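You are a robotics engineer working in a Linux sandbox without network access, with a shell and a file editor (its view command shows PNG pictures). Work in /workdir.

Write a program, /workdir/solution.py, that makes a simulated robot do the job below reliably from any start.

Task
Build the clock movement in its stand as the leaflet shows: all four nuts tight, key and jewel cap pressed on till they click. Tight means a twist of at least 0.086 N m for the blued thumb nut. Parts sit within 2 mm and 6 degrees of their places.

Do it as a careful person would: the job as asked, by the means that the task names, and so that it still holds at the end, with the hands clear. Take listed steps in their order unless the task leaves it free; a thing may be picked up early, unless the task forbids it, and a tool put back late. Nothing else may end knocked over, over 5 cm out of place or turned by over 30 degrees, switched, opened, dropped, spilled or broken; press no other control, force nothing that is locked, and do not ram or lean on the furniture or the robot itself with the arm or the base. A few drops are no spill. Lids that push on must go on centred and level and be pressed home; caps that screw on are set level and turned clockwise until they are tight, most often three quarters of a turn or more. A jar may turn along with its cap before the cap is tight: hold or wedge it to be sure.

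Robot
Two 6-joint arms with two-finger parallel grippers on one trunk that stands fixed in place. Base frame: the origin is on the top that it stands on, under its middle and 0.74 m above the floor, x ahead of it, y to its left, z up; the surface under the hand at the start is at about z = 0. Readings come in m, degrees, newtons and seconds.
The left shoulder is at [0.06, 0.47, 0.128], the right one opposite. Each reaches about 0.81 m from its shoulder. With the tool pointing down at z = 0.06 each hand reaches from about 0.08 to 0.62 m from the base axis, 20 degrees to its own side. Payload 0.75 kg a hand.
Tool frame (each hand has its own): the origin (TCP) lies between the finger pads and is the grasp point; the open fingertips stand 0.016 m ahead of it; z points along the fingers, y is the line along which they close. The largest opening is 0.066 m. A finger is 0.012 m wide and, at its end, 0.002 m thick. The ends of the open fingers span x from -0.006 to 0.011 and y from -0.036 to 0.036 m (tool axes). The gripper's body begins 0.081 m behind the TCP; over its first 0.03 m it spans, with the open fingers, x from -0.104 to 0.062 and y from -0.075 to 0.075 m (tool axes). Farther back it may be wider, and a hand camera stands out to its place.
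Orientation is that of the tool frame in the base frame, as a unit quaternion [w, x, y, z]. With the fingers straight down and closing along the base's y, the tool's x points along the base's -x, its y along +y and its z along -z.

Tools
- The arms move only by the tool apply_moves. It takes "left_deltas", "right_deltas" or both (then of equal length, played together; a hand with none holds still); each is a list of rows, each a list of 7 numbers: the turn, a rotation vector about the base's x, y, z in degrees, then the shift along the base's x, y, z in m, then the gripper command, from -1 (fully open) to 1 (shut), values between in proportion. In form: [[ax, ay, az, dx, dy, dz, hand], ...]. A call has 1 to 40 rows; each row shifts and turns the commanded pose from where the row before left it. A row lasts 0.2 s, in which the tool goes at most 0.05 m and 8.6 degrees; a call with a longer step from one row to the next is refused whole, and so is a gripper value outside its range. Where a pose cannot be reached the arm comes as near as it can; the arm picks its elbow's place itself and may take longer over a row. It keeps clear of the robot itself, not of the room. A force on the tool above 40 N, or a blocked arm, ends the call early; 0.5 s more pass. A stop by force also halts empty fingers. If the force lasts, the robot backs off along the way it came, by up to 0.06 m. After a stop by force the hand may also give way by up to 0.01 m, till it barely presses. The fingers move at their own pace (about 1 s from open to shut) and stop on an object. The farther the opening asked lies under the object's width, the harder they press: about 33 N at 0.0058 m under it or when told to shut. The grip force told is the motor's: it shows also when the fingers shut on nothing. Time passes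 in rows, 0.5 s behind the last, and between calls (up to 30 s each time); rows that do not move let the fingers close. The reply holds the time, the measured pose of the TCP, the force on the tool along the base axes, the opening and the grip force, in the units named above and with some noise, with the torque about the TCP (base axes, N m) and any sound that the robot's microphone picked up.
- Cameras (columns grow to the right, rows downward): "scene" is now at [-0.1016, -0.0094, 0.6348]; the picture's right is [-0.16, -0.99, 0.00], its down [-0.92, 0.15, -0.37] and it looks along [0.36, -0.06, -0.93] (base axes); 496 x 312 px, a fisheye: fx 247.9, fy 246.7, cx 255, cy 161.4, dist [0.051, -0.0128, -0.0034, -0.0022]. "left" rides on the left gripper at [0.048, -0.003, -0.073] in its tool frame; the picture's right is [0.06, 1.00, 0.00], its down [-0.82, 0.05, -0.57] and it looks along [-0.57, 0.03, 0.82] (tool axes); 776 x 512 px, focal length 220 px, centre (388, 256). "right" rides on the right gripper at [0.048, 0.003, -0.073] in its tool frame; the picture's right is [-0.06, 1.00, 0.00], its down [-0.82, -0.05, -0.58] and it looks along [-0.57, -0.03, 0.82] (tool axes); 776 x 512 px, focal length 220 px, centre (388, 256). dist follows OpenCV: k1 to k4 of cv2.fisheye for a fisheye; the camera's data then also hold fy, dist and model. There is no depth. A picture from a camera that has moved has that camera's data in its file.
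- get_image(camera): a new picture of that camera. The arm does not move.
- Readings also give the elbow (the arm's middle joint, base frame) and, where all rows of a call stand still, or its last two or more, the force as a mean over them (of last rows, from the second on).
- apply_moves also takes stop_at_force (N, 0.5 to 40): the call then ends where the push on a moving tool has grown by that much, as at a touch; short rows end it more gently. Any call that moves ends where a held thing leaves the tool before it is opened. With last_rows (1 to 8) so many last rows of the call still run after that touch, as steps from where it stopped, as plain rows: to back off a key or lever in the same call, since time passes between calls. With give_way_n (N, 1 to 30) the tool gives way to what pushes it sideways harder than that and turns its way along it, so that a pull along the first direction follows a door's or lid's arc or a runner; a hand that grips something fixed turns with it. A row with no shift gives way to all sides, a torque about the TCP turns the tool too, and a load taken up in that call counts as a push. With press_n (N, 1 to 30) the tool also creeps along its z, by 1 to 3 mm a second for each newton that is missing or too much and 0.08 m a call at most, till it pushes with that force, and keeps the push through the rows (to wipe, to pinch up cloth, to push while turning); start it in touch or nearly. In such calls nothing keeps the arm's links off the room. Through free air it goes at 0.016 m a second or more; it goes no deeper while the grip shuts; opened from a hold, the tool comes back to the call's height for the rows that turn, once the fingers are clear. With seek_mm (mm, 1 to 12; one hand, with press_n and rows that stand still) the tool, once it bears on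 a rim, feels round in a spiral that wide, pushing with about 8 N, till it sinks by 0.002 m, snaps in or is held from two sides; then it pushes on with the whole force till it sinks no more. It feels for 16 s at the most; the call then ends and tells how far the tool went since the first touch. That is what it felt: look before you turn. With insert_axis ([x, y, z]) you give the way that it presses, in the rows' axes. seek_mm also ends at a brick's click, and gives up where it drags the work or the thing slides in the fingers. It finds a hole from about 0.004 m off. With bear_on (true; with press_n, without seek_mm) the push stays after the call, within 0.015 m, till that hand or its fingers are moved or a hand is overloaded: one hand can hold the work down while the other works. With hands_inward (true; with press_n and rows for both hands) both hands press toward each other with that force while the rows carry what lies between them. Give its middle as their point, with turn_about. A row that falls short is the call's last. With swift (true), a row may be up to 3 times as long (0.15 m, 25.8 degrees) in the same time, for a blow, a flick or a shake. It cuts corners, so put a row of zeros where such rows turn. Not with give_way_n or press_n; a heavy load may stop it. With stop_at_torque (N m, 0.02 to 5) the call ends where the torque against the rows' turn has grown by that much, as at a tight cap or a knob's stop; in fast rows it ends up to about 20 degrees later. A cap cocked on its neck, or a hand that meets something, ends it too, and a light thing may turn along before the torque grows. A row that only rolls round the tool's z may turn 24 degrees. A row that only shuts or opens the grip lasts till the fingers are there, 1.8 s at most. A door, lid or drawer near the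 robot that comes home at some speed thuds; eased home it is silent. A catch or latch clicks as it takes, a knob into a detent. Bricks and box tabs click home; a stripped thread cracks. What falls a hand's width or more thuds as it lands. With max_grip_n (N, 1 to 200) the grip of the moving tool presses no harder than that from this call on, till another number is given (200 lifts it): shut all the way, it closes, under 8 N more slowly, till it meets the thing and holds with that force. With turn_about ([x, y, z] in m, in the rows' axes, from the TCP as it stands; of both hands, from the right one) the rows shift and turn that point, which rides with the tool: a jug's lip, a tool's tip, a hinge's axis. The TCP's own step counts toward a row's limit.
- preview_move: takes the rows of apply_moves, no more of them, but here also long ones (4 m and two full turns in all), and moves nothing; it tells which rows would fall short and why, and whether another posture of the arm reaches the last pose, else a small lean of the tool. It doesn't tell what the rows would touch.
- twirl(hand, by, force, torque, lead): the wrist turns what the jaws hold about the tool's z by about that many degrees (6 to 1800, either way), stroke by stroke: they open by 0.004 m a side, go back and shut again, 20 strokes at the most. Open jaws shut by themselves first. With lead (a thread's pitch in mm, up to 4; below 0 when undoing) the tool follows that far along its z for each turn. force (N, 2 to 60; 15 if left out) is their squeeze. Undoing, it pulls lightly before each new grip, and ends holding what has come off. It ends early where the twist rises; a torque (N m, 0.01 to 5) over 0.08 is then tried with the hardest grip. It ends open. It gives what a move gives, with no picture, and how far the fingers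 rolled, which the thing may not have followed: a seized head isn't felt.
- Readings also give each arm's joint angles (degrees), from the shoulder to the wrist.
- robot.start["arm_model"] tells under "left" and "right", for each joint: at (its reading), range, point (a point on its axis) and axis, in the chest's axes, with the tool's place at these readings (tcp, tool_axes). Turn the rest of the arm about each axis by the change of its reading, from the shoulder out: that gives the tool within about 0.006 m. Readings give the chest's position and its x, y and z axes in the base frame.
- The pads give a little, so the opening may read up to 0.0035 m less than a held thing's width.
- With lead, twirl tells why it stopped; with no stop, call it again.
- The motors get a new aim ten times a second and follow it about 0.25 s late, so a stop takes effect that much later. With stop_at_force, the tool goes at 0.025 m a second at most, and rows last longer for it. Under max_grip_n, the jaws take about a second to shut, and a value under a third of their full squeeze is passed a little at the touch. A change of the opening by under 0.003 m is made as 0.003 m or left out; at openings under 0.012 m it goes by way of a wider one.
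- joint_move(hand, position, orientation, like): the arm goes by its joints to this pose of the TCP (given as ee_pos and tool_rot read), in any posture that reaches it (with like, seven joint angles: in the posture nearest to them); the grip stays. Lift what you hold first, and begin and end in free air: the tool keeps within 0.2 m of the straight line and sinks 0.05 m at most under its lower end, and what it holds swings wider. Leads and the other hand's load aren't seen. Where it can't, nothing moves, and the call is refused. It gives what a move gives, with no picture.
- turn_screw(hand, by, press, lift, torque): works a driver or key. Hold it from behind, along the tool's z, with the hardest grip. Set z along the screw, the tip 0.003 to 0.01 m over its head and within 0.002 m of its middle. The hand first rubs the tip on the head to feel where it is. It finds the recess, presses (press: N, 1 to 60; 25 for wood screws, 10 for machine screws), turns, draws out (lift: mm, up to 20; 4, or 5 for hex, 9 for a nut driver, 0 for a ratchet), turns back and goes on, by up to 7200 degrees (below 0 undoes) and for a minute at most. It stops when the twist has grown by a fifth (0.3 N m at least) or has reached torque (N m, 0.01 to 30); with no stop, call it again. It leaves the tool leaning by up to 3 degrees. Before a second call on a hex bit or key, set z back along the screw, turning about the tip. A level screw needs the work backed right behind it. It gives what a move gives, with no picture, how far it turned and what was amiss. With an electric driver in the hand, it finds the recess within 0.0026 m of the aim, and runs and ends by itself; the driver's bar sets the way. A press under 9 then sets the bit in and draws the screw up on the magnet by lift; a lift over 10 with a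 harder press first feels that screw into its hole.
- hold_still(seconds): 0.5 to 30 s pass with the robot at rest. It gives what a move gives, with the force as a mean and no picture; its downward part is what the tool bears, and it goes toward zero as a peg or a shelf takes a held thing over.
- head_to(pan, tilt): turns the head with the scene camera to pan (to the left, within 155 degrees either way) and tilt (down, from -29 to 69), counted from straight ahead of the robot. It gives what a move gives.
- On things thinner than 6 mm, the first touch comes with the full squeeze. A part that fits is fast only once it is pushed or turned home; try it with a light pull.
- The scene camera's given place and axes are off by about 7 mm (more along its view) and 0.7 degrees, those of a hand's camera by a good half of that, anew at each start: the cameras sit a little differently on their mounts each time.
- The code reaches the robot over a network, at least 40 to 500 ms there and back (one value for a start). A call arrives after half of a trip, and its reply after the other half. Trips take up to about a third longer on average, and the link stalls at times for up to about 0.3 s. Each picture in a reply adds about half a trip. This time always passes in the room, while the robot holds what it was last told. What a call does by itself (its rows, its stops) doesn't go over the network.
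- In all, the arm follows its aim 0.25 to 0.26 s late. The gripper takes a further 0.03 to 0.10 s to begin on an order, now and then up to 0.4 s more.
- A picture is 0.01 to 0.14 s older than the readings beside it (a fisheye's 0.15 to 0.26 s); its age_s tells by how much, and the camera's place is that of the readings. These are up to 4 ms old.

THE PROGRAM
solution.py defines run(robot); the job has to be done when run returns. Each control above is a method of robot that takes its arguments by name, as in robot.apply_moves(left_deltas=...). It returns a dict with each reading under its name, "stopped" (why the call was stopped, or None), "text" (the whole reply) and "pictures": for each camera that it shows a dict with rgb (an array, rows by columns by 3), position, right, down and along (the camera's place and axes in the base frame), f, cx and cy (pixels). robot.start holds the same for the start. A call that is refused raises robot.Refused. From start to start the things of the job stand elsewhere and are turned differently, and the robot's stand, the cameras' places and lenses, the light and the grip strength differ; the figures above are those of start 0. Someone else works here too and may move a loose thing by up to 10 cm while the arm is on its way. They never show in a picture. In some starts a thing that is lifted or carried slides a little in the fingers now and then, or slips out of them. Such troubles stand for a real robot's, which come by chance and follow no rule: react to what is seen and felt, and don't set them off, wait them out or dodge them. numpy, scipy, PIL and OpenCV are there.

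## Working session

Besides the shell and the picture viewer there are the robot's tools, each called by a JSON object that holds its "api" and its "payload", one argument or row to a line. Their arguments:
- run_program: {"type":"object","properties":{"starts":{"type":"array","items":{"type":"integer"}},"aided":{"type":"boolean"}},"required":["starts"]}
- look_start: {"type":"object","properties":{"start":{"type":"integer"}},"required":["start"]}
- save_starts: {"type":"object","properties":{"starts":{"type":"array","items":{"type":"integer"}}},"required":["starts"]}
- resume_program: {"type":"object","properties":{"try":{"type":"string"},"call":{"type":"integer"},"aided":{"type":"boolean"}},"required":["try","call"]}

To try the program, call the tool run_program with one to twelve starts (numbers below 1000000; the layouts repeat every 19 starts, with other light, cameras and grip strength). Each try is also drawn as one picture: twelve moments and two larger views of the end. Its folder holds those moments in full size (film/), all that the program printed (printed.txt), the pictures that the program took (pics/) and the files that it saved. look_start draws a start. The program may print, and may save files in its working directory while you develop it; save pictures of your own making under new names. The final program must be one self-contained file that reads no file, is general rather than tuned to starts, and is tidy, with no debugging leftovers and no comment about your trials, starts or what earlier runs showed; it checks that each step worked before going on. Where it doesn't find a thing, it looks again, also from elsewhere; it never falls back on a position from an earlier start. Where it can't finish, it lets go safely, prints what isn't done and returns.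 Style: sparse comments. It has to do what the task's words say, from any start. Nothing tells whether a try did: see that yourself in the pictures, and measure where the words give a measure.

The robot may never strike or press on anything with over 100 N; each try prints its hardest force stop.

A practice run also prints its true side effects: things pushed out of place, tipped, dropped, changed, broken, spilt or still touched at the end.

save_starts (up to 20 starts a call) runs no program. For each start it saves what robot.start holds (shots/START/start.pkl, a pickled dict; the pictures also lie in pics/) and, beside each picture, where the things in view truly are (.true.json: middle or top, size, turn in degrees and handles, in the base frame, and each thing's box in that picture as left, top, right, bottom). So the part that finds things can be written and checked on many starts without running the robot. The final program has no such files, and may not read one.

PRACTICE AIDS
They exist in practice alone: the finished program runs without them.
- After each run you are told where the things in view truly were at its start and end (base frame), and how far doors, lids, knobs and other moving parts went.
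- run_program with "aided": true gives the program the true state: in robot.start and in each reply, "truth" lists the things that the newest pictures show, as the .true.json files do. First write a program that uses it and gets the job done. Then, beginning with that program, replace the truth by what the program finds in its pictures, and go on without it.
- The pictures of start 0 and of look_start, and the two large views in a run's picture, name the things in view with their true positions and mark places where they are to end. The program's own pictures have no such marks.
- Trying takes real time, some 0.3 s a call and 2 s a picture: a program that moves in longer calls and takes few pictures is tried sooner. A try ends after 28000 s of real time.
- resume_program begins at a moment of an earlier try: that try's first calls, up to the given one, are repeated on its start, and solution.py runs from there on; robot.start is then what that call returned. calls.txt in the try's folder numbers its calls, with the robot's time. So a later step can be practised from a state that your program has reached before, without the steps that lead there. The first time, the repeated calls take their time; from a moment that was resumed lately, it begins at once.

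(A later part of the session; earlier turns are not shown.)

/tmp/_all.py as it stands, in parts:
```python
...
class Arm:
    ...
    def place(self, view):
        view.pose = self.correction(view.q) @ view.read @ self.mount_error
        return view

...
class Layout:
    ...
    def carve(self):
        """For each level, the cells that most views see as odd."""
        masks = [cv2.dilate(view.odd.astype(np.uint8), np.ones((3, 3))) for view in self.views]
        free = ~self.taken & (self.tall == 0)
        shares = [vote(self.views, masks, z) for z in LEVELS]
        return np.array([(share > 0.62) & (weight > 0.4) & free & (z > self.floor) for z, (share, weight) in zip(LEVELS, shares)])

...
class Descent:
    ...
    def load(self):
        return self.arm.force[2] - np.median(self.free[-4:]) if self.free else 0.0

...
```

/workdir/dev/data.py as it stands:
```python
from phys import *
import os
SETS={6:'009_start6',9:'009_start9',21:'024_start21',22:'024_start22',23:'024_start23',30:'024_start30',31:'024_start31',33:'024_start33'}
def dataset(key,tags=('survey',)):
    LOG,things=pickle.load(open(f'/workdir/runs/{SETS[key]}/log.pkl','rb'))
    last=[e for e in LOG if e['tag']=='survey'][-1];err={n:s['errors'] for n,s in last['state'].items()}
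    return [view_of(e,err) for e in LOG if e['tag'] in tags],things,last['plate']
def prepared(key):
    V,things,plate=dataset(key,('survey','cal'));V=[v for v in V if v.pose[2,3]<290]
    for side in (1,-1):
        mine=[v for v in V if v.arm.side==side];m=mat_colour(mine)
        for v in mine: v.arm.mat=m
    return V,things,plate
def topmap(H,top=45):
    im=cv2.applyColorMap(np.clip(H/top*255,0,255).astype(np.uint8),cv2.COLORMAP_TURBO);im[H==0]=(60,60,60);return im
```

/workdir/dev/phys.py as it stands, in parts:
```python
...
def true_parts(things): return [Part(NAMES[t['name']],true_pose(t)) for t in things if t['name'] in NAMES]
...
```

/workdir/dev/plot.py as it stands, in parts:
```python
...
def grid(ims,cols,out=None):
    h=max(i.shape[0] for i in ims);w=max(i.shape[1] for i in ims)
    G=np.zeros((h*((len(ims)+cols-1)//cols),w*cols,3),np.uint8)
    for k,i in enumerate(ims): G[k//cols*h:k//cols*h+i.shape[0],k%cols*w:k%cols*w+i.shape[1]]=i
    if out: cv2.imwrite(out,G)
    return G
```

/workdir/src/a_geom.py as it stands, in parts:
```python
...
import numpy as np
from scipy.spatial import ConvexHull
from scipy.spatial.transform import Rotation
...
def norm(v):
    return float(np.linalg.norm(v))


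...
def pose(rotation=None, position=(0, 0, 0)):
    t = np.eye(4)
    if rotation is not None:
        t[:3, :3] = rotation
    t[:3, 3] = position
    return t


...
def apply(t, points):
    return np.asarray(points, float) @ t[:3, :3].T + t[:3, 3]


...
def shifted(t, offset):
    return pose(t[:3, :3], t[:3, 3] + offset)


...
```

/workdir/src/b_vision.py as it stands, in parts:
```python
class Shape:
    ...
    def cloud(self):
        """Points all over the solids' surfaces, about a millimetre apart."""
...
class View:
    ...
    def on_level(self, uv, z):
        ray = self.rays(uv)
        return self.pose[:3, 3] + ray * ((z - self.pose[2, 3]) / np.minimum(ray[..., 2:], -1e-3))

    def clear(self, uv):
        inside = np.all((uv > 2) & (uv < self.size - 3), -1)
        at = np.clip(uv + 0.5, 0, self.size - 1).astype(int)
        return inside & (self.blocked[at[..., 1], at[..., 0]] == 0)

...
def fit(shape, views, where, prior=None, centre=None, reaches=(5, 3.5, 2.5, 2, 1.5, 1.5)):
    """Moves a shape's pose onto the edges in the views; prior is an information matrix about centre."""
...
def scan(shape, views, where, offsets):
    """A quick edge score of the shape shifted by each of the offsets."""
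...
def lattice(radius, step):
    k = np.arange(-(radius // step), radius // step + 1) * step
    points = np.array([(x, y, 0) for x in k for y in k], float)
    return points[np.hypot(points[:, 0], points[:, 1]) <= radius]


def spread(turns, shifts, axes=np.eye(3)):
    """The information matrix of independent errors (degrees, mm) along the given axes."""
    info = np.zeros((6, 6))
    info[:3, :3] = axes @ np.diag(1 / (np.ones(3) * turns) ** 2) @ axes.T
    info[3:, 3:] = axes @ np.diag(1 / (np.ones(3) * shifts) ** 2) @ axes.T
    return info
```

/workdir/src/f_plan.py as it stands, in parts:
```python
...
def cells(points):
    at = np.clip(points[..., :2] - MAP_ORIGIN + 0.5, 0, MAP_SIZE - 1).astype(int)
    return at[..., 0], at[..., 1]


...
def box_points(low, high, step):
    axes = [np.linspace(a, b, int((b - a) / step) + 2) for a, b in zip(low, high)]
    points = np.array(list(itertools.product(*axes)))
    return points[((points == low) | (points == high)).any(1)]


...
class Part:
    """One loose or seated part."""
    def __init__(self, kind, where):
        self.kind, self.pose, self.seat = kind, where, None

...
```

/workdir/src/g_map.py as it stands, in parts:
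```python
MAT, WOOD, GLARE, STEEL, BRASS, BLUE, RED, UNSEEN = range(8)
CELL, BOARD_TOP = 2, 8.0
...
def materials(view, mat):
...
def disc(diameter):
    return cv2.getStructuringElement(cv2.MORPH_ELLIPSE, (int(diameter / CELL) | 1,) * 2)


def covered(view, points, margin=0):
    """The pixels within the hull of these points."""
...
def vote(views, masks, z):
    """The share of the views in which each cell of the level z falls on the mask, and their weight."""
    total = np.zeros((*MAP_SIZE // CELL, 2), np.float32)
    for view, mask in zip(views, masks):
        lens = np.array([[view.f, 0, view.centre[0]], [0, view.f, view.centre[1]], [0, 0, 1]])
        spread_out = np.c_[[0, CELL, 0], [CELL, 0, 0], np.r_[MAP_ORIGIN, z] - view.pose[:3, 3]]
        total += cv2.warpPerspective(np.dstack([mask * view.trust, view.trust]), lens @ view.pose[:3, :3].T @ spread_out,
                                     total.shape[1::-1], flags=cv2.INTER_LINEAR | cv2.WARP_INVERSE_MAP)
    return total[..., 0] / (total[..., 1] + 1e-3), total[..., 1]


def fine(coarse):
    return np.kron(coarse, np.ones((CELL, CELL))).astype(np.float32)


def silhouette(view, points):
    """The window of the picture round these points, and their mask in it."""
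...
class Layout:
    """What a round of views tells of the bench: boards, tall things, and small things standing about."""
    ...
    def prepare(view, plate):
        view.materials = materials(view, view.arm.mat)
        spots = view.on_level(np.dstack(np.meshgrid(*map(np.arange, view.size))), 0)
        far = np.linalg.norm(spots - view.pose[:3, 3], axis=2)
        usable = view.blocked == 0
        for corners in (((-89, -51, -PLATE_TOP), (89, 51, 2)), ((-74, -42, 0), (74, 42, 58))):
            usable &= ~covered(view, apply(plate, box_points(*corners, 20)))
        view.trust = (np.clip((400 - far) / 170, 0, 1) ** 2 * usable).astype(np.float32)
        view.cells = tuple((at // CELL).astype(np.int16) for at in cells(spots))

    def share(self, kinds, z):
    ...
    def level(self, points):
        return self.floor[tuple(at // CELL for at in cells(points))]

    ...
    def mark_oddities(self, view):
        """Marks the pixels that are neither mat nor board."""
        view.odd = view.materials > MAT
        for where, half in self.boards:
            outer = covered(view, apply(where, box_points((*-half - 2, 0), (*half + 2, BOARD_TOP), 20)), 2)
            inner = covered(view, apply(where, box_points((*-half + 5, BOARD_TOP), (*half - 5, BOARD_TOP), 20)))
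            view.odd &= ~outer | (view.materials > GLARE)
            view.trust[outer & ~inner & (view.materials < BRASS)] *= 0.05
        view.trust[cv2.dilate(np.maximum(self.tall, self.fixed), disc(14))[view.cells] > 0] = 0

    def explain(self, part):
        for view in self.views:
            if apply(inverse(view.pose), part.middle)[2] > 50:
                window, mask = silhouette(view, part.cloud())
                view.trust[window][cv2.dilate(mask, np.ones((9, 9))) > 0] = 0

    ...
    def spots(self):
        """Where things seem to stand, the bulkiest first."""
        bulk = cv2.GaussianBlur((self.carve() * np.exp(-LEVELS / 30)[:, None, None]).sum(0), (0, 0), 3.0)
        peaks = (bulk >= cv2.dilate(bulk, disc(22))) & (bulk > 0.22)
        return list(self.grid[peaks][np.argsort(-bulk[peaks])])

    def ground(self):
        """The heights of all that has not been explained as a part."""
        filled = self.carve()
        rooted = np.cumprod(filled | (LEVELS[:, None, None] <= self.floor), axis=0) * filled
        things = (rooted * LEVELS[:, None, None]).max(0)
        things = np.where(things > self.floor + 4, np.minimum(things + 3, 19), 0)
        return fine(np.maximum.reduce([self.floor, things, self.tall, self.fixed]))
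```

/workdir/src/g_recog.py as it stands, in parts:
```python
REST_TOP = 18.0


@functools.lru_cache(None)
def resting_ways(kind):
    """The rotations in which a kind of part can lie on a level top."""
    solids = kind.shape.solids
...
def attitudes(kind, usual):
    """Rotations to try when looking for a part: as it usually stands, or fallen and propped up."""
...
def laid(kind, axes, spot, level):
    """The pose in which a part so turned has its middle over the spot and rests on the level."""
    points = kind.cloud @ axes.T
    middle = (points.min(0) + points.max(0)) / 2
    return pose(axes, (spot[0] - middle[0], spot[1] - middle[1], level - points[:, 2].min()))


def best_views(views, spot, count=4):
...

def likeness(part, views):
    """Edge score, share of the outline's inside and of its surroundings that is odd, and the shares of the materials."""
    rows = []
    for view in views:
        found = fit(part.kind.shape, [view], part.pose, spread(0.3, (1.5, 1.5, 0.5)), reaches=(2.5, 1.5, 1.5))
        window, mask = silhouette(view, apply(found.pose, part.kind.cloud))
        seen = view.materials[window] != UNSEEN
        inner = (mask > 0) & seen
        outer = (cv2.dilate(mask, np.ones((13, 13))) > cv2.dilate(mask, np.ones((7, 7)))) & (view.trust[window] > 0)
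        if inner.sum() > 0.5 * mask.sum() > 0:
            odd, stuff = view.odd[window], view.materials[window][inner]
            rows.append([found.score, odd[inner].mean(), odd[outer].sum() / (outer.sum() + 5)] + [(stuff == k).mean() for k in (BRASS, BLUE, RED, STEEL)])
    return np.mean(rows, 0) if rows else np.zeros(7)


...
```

```bash
cd /workdir; sed -i '/^for k in ORDER: print/d' /tmp/s6.py; (OMP_NUM_THREADS=1 python -u /tmp/s6.py 6 9 21 22 > /tmp/o1 2>&1 &  OMP_NUM_THREADS=1 python -u /tmp/s6.py 23 30 31 33 > /tmp/o2 2>&1; wait); cat /tmp/o1 /tmp/o2
cat > /tmp/s8.py <<'E'
import pickle,numpy as np
np.set_printoptions(precision=2,suppress=True,linewidth=200)
R=pickle.load(open('/tmp/R6.pkl','rb'))+pickle.load(open('/tmp/R23.pkl','rb'))
print('score cover spill brass blue red steel')
for n in dict.fromkeys(r[1] for r in R):
    best={}
    for r in R:
        if r[1]==n and r[2] and (r[4]<3 or n=='winding key' and r[4]<95):
            k=(r[0],*np.round(r[5][:2]/30))
            if k not in best or r[6][0]>best[k][0]: best[k]=r[6]
    T=np.array(list(best.values()));print(n,len(T),'min',T.min(0),'max',T.max(0))
    F=sorted((r for r in R if r[1]==n and not r[2]),key=lambda r:-(r[6][0]+.3*r[6][1]-.5*r[6][2]))[:3]
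    for r in F: print('      ',r[0],r[3],np.round(r[5]),r[6])
E
python /tmp/s8.py
```

```text
6 80 spots 10.5 [[109.0, 184.0], [195.0, 199.0], [185.0, 173.0], [183.0, 95.0]] unspotted []
  t 145
9 67 spots 7.0 [[110.0, 148.0], [201.0, 191.0], [185.0, 111.0], [179.0, 93.0], [60.0, 60.0], [69.0, 63.0]] unspotted []
  t 102
21 103 spots 5.1 [[199.0, 195.0], [177.0, 189.0], [109.0, 183.0], [185.0, 96.0]] unspotted [('straight bridge', 15)]
  t 128
22 76 spots 5.9 [[199.0, 196.0], [189.0, 177.0], [111.0, 186.0], [183.0, 95.0]] unspotted [('straight bridge', 16)]
  t 128
23 166 spots 11.4 [[201.0, 199.0], [185.0, 109.0], [187.0, 175.0], [95.0, 183.0]] unspotted [('pillar', 84)]
  t 233
30 80 spots 6.1 [[197.0, 197.0], [183.0, 109.0], [187.0, 175.0], [179.0, 93.0]] unspotted []
  t 105
31 63 spots 5.3 [[183.0, 109.0], [200.0, 194.0], [189.0, 103.0], [181.0, 95.0]] unspotted [('thumb nut', 35)]
  t 101
33 77 spots 7.0 [[199.0, 193.0], [109.0, 185.0], [187.0, 175.0], [95.0, 183.0]] unspotted []
  t 119
score cover spill brass blue red steel
spring barrel 7 min [0.66 0.99 0.   0.15 0.   0.08 0.15] max [0.79 1.   0.04 0.26 0.   0.52 0.48]
       22 large wheel [ 56. 246.  12.] [0.5  0.59 0.   0.17 0.   0.   0.32]
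       6 large wheel [189. 345.   9.] [0.5  0.6  0.   0.17 0.   0.   0.34]
       9 large wheel [411. 109.  13.] [0.44 0.57 0.   0.17 0.   0.   0.3 ]
large wheel 8 min [0.36 0.7  0.   0.2  0.   0.   0.25] max [0.78 0.83 0.09 0.37 0.   0.   0.46]
       9 medium wheel [68. 67. 20.] [0.45 0.65 0.   0.25 0.   0.   0.32]
       21 medium wheel [134. 116.  20.] [0.43 0.71 0.   0.29 0.   0.   0.3 ]
       22 medium wheel [175.  60.  19.] [0.42 0.69 0.   0.25 0.   0.   0.33]
medium wheel 8 min [0.41 0.57 0.   0.25 0.   0.   0.16] max [0.81 0.84 0.03 0.43 0.   0.   0.4 ]
       9 small wheel [272. 272.  21.] [0.41 0.71 0.   0.23 0.   0.   0.38]
       31 small wheel [484. 290.  21.] [0.39 0.75 0.   0.25 0.   0.   0.37]
       30 small wheel [377. 105.  19.] [0.4  0.68 0.05 0.36 0.   0.   0.28]
small wheel 7 min [0.48 0.65 0.   0.19 0.   0.   0.2 ] max [0.76 0.9  0.06 0.45 0.   0.   0.46]
       9 escape wheel [204. 266.  22.] [0.42 0.64 0.01 0.   0.   0.   0.59]
       9 None [388. 487.  19.] [0.34 0.81 0.   0.68 0.   0.   0.1 ]
       6 None [445. 571.  19.] [0.33 0.76 0.01 0.62 0.   0.   0.1 ]
escape wheel 8 min [0.4  0.75 0.   0.   0.   0.   0.75] max [0.62 0.86 0.09 0.   0.   0.   0.8 ]
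       31 small wheel [481. 292.  19.] [0.43 0.78 0.22 0.18 0.   0.   0.48]
       6 small wheel [191. 188.  19.] [0.38 0.86 0.18 0.13 0.   0.   0.54]
       9 pillar [ 455. -123.   19.] [0.31 0.76 0.   0.55 0.   0.01 0.16]
pallet anchor 7 min [0.41 0.43 0.   0.   0.11 0.   0.3 ] max [0.74 0.72 0.05 0.   0.25 0.03 0.58]
       30 pillar [ 261. -377.   19.] [0.37 0.76 0.   0.61 0.   0.01 0.13]
       9 pillar [ 455. -122.   19.] [0.33 0.83 0.01 0.58 0.   0.01 0.19]
       33 pillar [ 298. -408.   19.] [0.36 0.74 0.   0.56 0.   0.   0.16]
pillar 31 min [0.65 0.79 0.   0.57 0.   0.   0.01] max [0.82 1.   0.07 0.87 0.   0.04 0.34]
       6 escape wheel [433. 308.  18.] [0.36 0.71 0.1  0.   0.   0.   0.71]
       21 None [595. 286.  19.] [0.22 0.9  0.   0.   0.   0.   0.87]
       9 escape wheel [206. 265.  17.] [0.36 0.73 0.18 0.   0.   0.   0.65]
cross bridge 8 min [0.48 0.8  0.15 0.   0.   0.05 0.74] max [0.7  0.95 0.2  0.   0.01 0.07 0.88]
       9 None [ 556. -312.    2.] [0.18 0.8  0.03 0.06 0.   0.   0.51]
       30 straight bridge [433.  37.  20.] [0.28 0.51 0.11 0.   0.   0.01 0.5 ]
       33 None [247.  -9.   3.] [0.13 0.76 0.   0.07 0.   0.   0.34]
straight bridge 8 min [0.56 0.66 0.11 0.   0.   0.   0.66] max [0.75 0.93 0.15 0.   0.   0.   0.93]
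       21 cross bridge [430. -49.  22.] [0.58 0.94 0.31 0.   0.   0.   0.94]
       9 cross bridge [ 366. -148.   20.] [0.59 0.83 0.32 0.   0.   0.01 0.81]
       30 cross bridge [432. -53.  20.] [0.59 0.79 0.3  0.   0.   0.   0.79]
thumb nut 30 min [0.6  0.93 0.   0.   0.58 0.   0.07] max [0.9  0.99 0.06 0.   0.92 0.   0.36]
       31 winding key [131.  58.   2.] [0.52 0.95 0.19 0.51 0.   0.   0.16]
       9 winding key [425.  14.   3.] [0.53 0.93 0.21 0.8  0.   0.   0.1 ]
       6 winding key [138. 173.   1.] [0.51 0.91 0.21 0.65 0.   0.   0.18]
balance wheel 6 min [0.59 0.74 0.   0.   0.04 0.   0.51] max [0.81 0.99 0.06 0.03 0.09 0.17 0.6 ]
       9 ratchet wheel [304.  89.  10.] [0.38 0.68 0.   0.   0.   0.   0.68]
       21 ratchet wheel [476. 228.   6.] [0.35 0.77 0.   0.   0.   0.   0.77]
       22 ratchet wheel [396. 190.  11.] [0.38 0.67 0.03 0.   0.   0.   0.67]
ratchet wheel 7 min [0.49 0.81 0.   0.   0.   0.   0.81] max [0.69 0.98 0.03 0.   0.   0.   0.94]
       6 balance wheel [478. 178.   4.] [0.47 0.99 0.07 0.   0.1  0.   0.61]
       30 balance wheel [176. 197.   5.] [0.47 0.97 0.14 0.03 0.11 0.01 0.62]
       9 None [412. 496.   2.] [0.41 1.   0.11 0.87 0.   0.   0.08]
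jewel cap 8 min [0.7  0.95 0.   0.   0.58 0.02 0.12] max [0.81 1.   0.   0.   0.85 0.04 0.35]
       31 thumb nut [ 220. -354.   12.] [0.38 1.   0.   0.   0.71 0.   0.29]
       9 pillar [ 330. -410.    4.] [0.44 0.98 0.16 0.78 0.   0.07 0.09]
       22 thumb nut [ 379. -162.   14.] [0.37 0.96 0.25 0.   0.83 0.   0.13]
winding key 6 min [0.5  0.88 0.   0.64 0.   0.   0.09] max [0.69 1.   0.01 0.87 0.   0.   0.19]
       30 None [474. 579.   5.] [0.36 0.76 0.1  0.64 0.   0.   0.1 ]
       6 None [457. 588.   5.] [0.32 0.76 0.03 0.64 0.   0.   0.1 ]
       21 None [458. 598.   5.] [0.31 0.78 0.05 0.67 0.   0.   0.09]
```

```bash
cd /workdir; python - <<'E'
s=open('src/g_recog.py').read()
a=s.index('def likeness(');
s=s[:a]+'''def off_colour(kind, stuff, slack):
    """How far the shares of brass and blue among these pixels are from the kind's."""
    shares = [(stuff == material).sum() / max(len(stuff), 1) for material in (BRASS, BLUE)]
    return np.maximum(np.abs(np.sqrt(shares) - np.sqrt(TINTS.get(kind, (0, 0)))) - slack, 0).sum()


def merit(part, views):
    """How well a part's edges, outline and colours agree with the views; about 0.5 to 0.8 for a true one."""
    scores, weights = [0.0], [1e-9]
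    for view in views:
        found = fit(part.kind.shape, [view], part.pose, spread(0.3, (1.5, 1.5, 0.5)), reaches=(2.5, 1.5, 1.5))
        window, mask = silhouette(view, apply(found.pose, part.kind.cloud))
        odd, inner = view.odd[window], (mask > 0) & (view.materials[window] != UNSEEN)
        outer = (cv2.dilate(mask, np.ones((13, 13))) > cv2.dilate(mask, np.ones((7, 7)))) & (view.trust[window] > 0)
        if inner.sum() > 0.5 * mask.sum() > 0:
            spill = odd[outer].sum() / (outer.sum() + 5) - 0.12 * (part.kind in BRIDGES)
            empty = max((0.55 if part.kind in AIRY else 0.85) - odd[inner].mean(), 0)
            scores.append(found.score - 0.6 * max(spill, 0) - 0.7 * empty - off_colour(part.kind, view.materials[window][inner], 0.17))
            weights.append(norm(view.pose[:3, 3] - part.middle) ** -2 * 1e4)
    return np.average(scores, weights=weights)


def match(kind, views, spot, levels, usual):
    """The part of this kind that fits best near a spot."""
    offsets, starts = lattice(9 + kind.radius / 2.5, 1.5), []
    for axes, level in itertools.product(attitudes(kind, usual), levels):
        where = laid(kind, axes, spot, level)
        for some in (views[:3], views[:1]) if usual and not kind.period else (views[:3],):
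            scores = scan(kind.shape, some, where, offsets)
            starts.append((scores.max(), len(starts), shifted(where, offsets[scores.argmax()])))
    prior = spread((0.5, 0.5, 6), (5, 5, 1)) if usual else spread(6, (5, 5, 2.5))
    parts = [Part(kind, fit(kind.shape, views, where, prior).pose) for *_, where in sorted(starts)[::-1][:2 if usual else 6]]
    for part in parts:
        part.merit = merit(part, views) - 0.03 * (not usual)
    return max(parts, key=lambda part: part.merit)


def matches(layout, spot, kinds, usual):
    views = best_views(layout.views, spot)
    floor, stuff = layout.level(spot + lattice(8 if usual else 20, 8)), [np.zeros(0)]
    for view in views:
        near = covered(view, spot + box_points((-10, -10, floor.min()), (10, 10, 36), 40))
        stuff.append(view.materials[near & view.odd & (view.trust > 0)])
    stuff = np.concatenate(stuff)
    return [match(kind, views, spot, {*floor, *[REST_TOP] * (kind in BRIDGES and bool(floor.max()))}, usual)
            for kind in kinds if len(stuff) > 12 * len(views) * kind.radius / 5 > 0 and off_colour(kind, stuff, 0.36) == 0]


def overlap(a, b):
    return norm((a.middle - b.middle)[:2]) < max(0.7 * max(a.kind.radius, b.kind.radius), 9) + 8 * (max(a.tilt, b.tilt) > 40)


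def assign(candidates, wanted):
    """The best choice of candidates for the wanted kinds, with no two in one place."""
    groups = []
    for part in sorted((part for part in candidates if part.merit > FAINT), key=lambda part: -part.merit):
        home = next((group for group in groups if overlap(part, group[0])), None)
        groups.append([part]) if home is None else home.append(part)
    table = [[next((part for part in group if part.kind is kind), None) for kind in wanted] for group in groups]
    gains = np.reshape([[part.merit - FAINT if part else 0 for part in row] for row in table], (len(groups), len(wanted)))
    return [table[i][j] for i, j in zip(*linear_sum_assignment(gains, maximize=True)) if table[i][j]]


def recognise(layout, wanted, spots):
    """Finds parts of the wanted kinds among the spots; a kind is listed as often as it is wanted."""
    candidates = []
    for usual in (True, False):
        for spot in spots:
            sure = [part for part in assign(candidates, wanted) if part.merit > (CERTAIN if usual else SURE)]
            kinds = [kind for kind in ORDER if wanted.count(kind) > sum(part.kind is kind for part in sure)]
            if kinds and not any(np.hypot(*(part.cloud() - spot)[:, :2].T).min() < 9 for part in sure):
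                candidates += matches(layout, spot, kinds, usual)
    return assign(candidates, wanted)
'''
s=s.replace('REST_TOP = 18.0\n','''REST_TOP = 18.0
FAINT, SURE, CERTAIN = 0.3, 0.5, 0.6
BRIDGES, AIRY = (CROSS, STRAIGHT), (LARGE, MEDIUM, SMALL, ESCAPE, ANCHOR, STRAIGHT)
TINTS = {BARREL: (0.2, 0), LARGE: (0.3, 0), MEDIUM: (0.32, 0), SMALL: (0.32, 0), ANCHOR: (0, 0.18), PILLAR: (0.72, 0),
         NUT: (0, 0.75), BALANCE: (0.01, 0.07), CAP: (0, 0.72), KEY: (0.72, 0)}
''')
open('src/g_recog.py','w').write(s)
s=open('src/g_map.py').read()
s=s.replace("view.trust = (np.clip((400 - far) / 170, 0, 1) ** 2 * usable).astype(np.float32)","view.trust = (np.clip((400 - far) / 170, 0, 1) ** 2 * usable).astype(np.float16)")
s=s.replace("np.dstack([mask * view.trust, view.trust]), lens","np.dstack([mask * view.trust, view.trust]).astype(np.float32), lens")
s=s.replace("        view.cells = tuple((at // CELL).astype(np.int16) for at in cells(spots))\n","")
s=s.replace("        spots = view.on_level(np.dstack(np.meshgrid(*map(np.arange, view.size))), 0)\n        far = np.linalg.norm(spots - view.pose[:3, 3], axis=2)\n","        far = np.linalg.norm(view.on_mat() - view.pose[:3, 3], axis=2)\n")
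s=s.replace("disc(14))[view.cells] > 0] = 0","disc(14))[coarse_cells(view.on_mat())] > 0] = 0")
s=s.replace("self.floor[tuple(at // CELL for at in cells(points))]","self.floor[coarse_cells(points)]")
s=s.replace("def fine(coarse):","def coarse_cells(points):\n    return tuple(at // CELL for at in cells(points))\n\n\ndef fine(coarse):")
s=s.replace("(bulk > 0.22)\n","(bulk > 0.22) & (np.abs(self.grid[..., 1]) < 540)\n")
open('src/g_map.py','w').write(s)
s=open('src/b_vision.py').read()
s=s.replace("    def clear(self, uv):","    def on_mat(self):\n        return self.on_level(np.dstack(np.meshgrid(*map(np.arange, self.size))), 0)\n\n    def clear(self, uv):")
open('src/b_vision.py','w').write(s)
s=open('src/f_plan.py').read()
s=s.replace("self.kind, self.pose, self.seat = kind, where, None","self.kind, self.pose, self.seat, self.merit = kind, where, None, 0.0")
open('src/f_plan.py','w').write(s)
E
sed -i 's/^from scipy.spatial import ConvexHull/from scipy.optimize import linear_sum_assignment\nfrom scipy.spatial import ConvexHull/' src/a_geom.py
cat > /tmp/s6.py <<'E'
import sys;sys.path.insert(0,'/workdir/dev')
from data import *
for key in map(int,sys.argv[1:]):
    V,things,plate=prepared(key);t=time.time();L=Layout(V,plate);S=L.spots();T=true_parts(things)
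    P=recognise(L,[k for k in ORDER for _ in k.seats],S)
    print(key,len(S),'spots',len(P),'parts',round(time.time()-t),'s; merits',np.round(sorted(p.merit for p in P)[:6],2))
    for q in T:
        m=[p for p in P if p.kind is q.kind and norm((p.middle-q.middle)[:2])<16]
        if not m: print('   missed',q.kind.name,np.round(q.middle),round(q.tilt))
        elif m[0].merit<.5 or abs(m[0].tilt-q.tilt)>2 or q.tilt>3 and q.kind is not KEY: print('   ',q.kind.name,round(m[0].merit,2),'tilt',round(m[0].tilt),round(q.tilt),np.round(m[0].middle-q.middle))
    for p in P:
        if not any(p.kind is q.kind and norm((p.middle-q.middle)[:2])<16 for q in T): print('   FALSE',p.kind.name,np.round(p.middle),round(p.merit,2),round(p.tilt))
    for p in P: L.explain(p)
    H=L.ground()
    im=topmap(np.where(H>44,45,H)[::2,::2],25)
    for p in P: im[coarse_cells(p.cloud())]=(255,255,255)
    cv2.imwrite(f'/tmp/g{key}.png',cv2.resize(im,None,fx=1.5,fy=1.5,interpolation=cv2.INTER_NEAREST)[100:560,150:900][::-1,::-1])
E
(OMP_NUM_THREADS=1 timeout 560 python -u /tmp/s6.py 6 9 21 22 > /tmp/o1 2>&1 &  OMP_NUM_THREADS=1 timeout 560 python -u /tmp/s6.py 23 30 31 33 > /tmp/o2 2>&1; wait); cat /tmp/o1 /tmp/o2
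```

```text
6 73 spots 19 parts 66 s; merits [0.48 0.48 0.53 0.56 0.59 0.6 ]
   missed spring barrel [130.  78.  10.] 0
    small wheel 0.48 tilt 0 0 [-1.  0. -0.]
    escape wheel 0.48 tilt 0 0 [-0. -1. -1.]
9 61 spots 20 parts 52 s; merits [0.52 0.63 0.66 0.68 0.69 0.71]
21 96 spots 19 parts 100 s; merits [0.44 0.47 0.52 0.54 0.62 0.62]
    large wheel 0.44 tilt 179 0 [-0.  6.  4.]
   missed small wheel [111. 326.  19.] 0
    escape wheel 0.47 tilt 0 0 [1. 3. 1.]
    ratchet wheel 0.52 tilt 176 0 [1. 6. 1.]
    balance wheel 0.54 tilt 0 15 [3. 5. 0.]
    winding key 0.62 tilt 90 105 [1. 6. 0.]
22 69 spots 20 parts 60 s; merits [0.42 0.5  0.54 0.55 0.55 0.57]
    pallet anchor 0.42 tilt 0 0 [0. 1. 2.]
    thumb nut 0.55 tilt 96 90 [ 0. -2.  3.]
    winding key 0.5 tilt 90 91 [ 0. -2.  1.]
23 161 spots 19 parts 206 s; merits [0.38 0.38 0.43 0.49 0.53 0.55]
    spring barrel 0.53 tilt 15 15 [10. -2.  0.]
    large wheel 0.38 tilt 0 0 [10. -0. -1.]
    small wheel 0.49 tilt 0 0 [12.  1.  1.]
    escape wheel 0.43 tilt 1 0 [ 9. -0.  1.]
    pallet anchor 0.38 tilt 0 0 [10. -1. -1.]
   missed pillar [  62. -337.   19.] 0
30 73 spots 20 parts 78 s; merits [0.43 0.54 0.59 0.6  0.63 0.66]
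    ratchet wheel 0.43 tilt 34 35 [ 3. -1.  1.]
31 59 spots 17 parts 77 s; merits [0.45 0.49 0.57 0.57 0.59 0.61]
    medium wheel 0.45 tilt 0 0 [ 2. -5. -0.]
    escape wheel 0.49 tilt 1 0 [-3. -3.  1.]
   missed balance wheel [ 59. 306.   5.] 0
   missed thumb nut [ 223. -345.   14.] 0
   missed thumb nut [ 183. -339.   14.] 0
33 70 spots 18 parts 150 s; merits [0.38 0.48 0.51 0.55 0.57 0.57]
    large wheel 0.48 tilt 0 0 [ 2. -1.  0.]
    escape wheel 0.38 tilt 0 0 [ 2. -1.  1.]
   missed pallet anchor [263. 339.   5.] 73
   missed cross bridge [427. -83.  21.] 0
   missed winding key [152. 360.   5.] 91
   FALSE cross bridge [ 658. -275.   31.] 0.55 78
```

```bash
cd /workdir; python - <<'E'
import cv2,sys
sys.path.insert(0,'dev')
from plot import grid
grid([cv2.imread(f'/tmp/g{k}.png') for k in (6,9,21,23,31,33)],2,'v/a.png')
E
cat > /tmp/s9.py <<'E'
import sys;sys.path.insert(0,'/workdir/dev')
from data import *
for key in map(int,sys.argv[1:]):
    V,things,plate=prepared(key);L=Layout(V,plate);S=np.array(L.spots());T=true_parts(things)
    bulk=cv2.GaussianBlur((L.carve()*np.exp(-LEVELS/30)[:,None,None]).sum(0),(0,0),3.);B=bulk[coarse_cells(S)]
    near=[np.linalg.norm((S-p.middle)[:,:2],axis=1) for p in T]
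    print(key,sorted((round(float(B[d<20].max(initial=0)),1),p.kind.name[:6]) for d,p in zip(near,T))[:5],'junk above .3 .5 .8 1.2:',[(B[np.min(near,0)>35]>t).sum().item() for t in (.3,.5,.8,1.2)])
    if key==33:
        for p in T:
            if p.kind in(CROSS,ANCHOR,KEY):
                d=np.linalg.norm((S-p.middle)[:,:2],axis=1);vs=best_views(V,p.middle*[1,1,0]);print('  ',p.kind.name,np.round(np.sort(d)[:4]),len(vs),[round(norm(v.pose[:3,3]-p.middle)) for v in vs],[(round(m.merit,2),round(m.tilt)) for u in (True,False) for m in matches(L,S[d.argmin()],[p.kind],u)])
E
(OMP_NUM_THREADS=1 python -u /tmp/s9.py 6 9 21 22 > /tmp/o1 2>&1 &  OMP_NUM_THREADS=1 python -u /tmp/s9.py 23 30 31 33 > /tmp/o2 2>&1; wait); cat /tmp/o1 /tmp/o2
```

```text
6 [(1.1, 'pallet'), (2.0, 'jewel '), (2.6, 'pillar'), (2.8, 'medium'), (2.9, 'thumb ')] junk above .3 .5 .8 1.2: [45, 39, 38, 35]
9 [(1.0, 'pallet'), (2.5, 'thumb '), (2.6, 'ratche'), (2.9, 'pillar'), (2.9, 'straig')] junk above .3 .5 .8 1.2: [32, 27, 24, 22]
21 [(2.1, 'escape'), (2.2, 'jewel '), (2.2, 'pillar'), (2.4, 'pallet'), (3.1, 'straig')] junk above .3 .5 .8 1.2: [67, 52, 51, 50]
22 [(1.7, 'pallet'), (2.2, 'jewel '), (2.2, 'pillar'), (3.1, 'straig'), (3.2, 'ratche')] junk above .3 .5 .8 1.2: [42, 38, 34, 30]
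23 [(0.0, 'pillar'), (0.8, 'pallet'), (2.0, 'jewel '), (2.1, 'escape'), (2.6, 'straig')] junk above .3 .5 .8 1.2: [136, 132, 132, 126]
30 [(2.0, 'jewel '), (2.0, 'pallet'), (2.5, 'ratche'), (3.1, 'straig'), (3.5, 'medium')] junk above .3 .5 .8 1.2: [43, 37, 34, 31]
31 [(0.0, 'thumb '), (0.4, 'pallet'), (1.4, 'thumb '), (2.1, 'jewel '), (2.8, 'escape')] junk above .3 .5 .8 1.2: [28, 24, 24, 23]
33 [(2.2, 'jewel '), (2.5, 'escape'), (3.0, 'small '), (3.0, 'straig'), (3.7, 'pillar')] junk above .3 .5 .8 1.2: [43, 32, 31, 27]
   pallet anchor [  9.  51.  99. 101.] 2 [211, 244] [(np.float64(-0.25), 0), (np.float64(0.27), 72)]
   cross bridge [  5.  89.  91. 103.] 4 [177, 215, 220, 222] [(np.float64(0.48), 0), (np.float64(0.45), 0)]
   winding key [  4. 107. 130. 137.] 0 [] []
```

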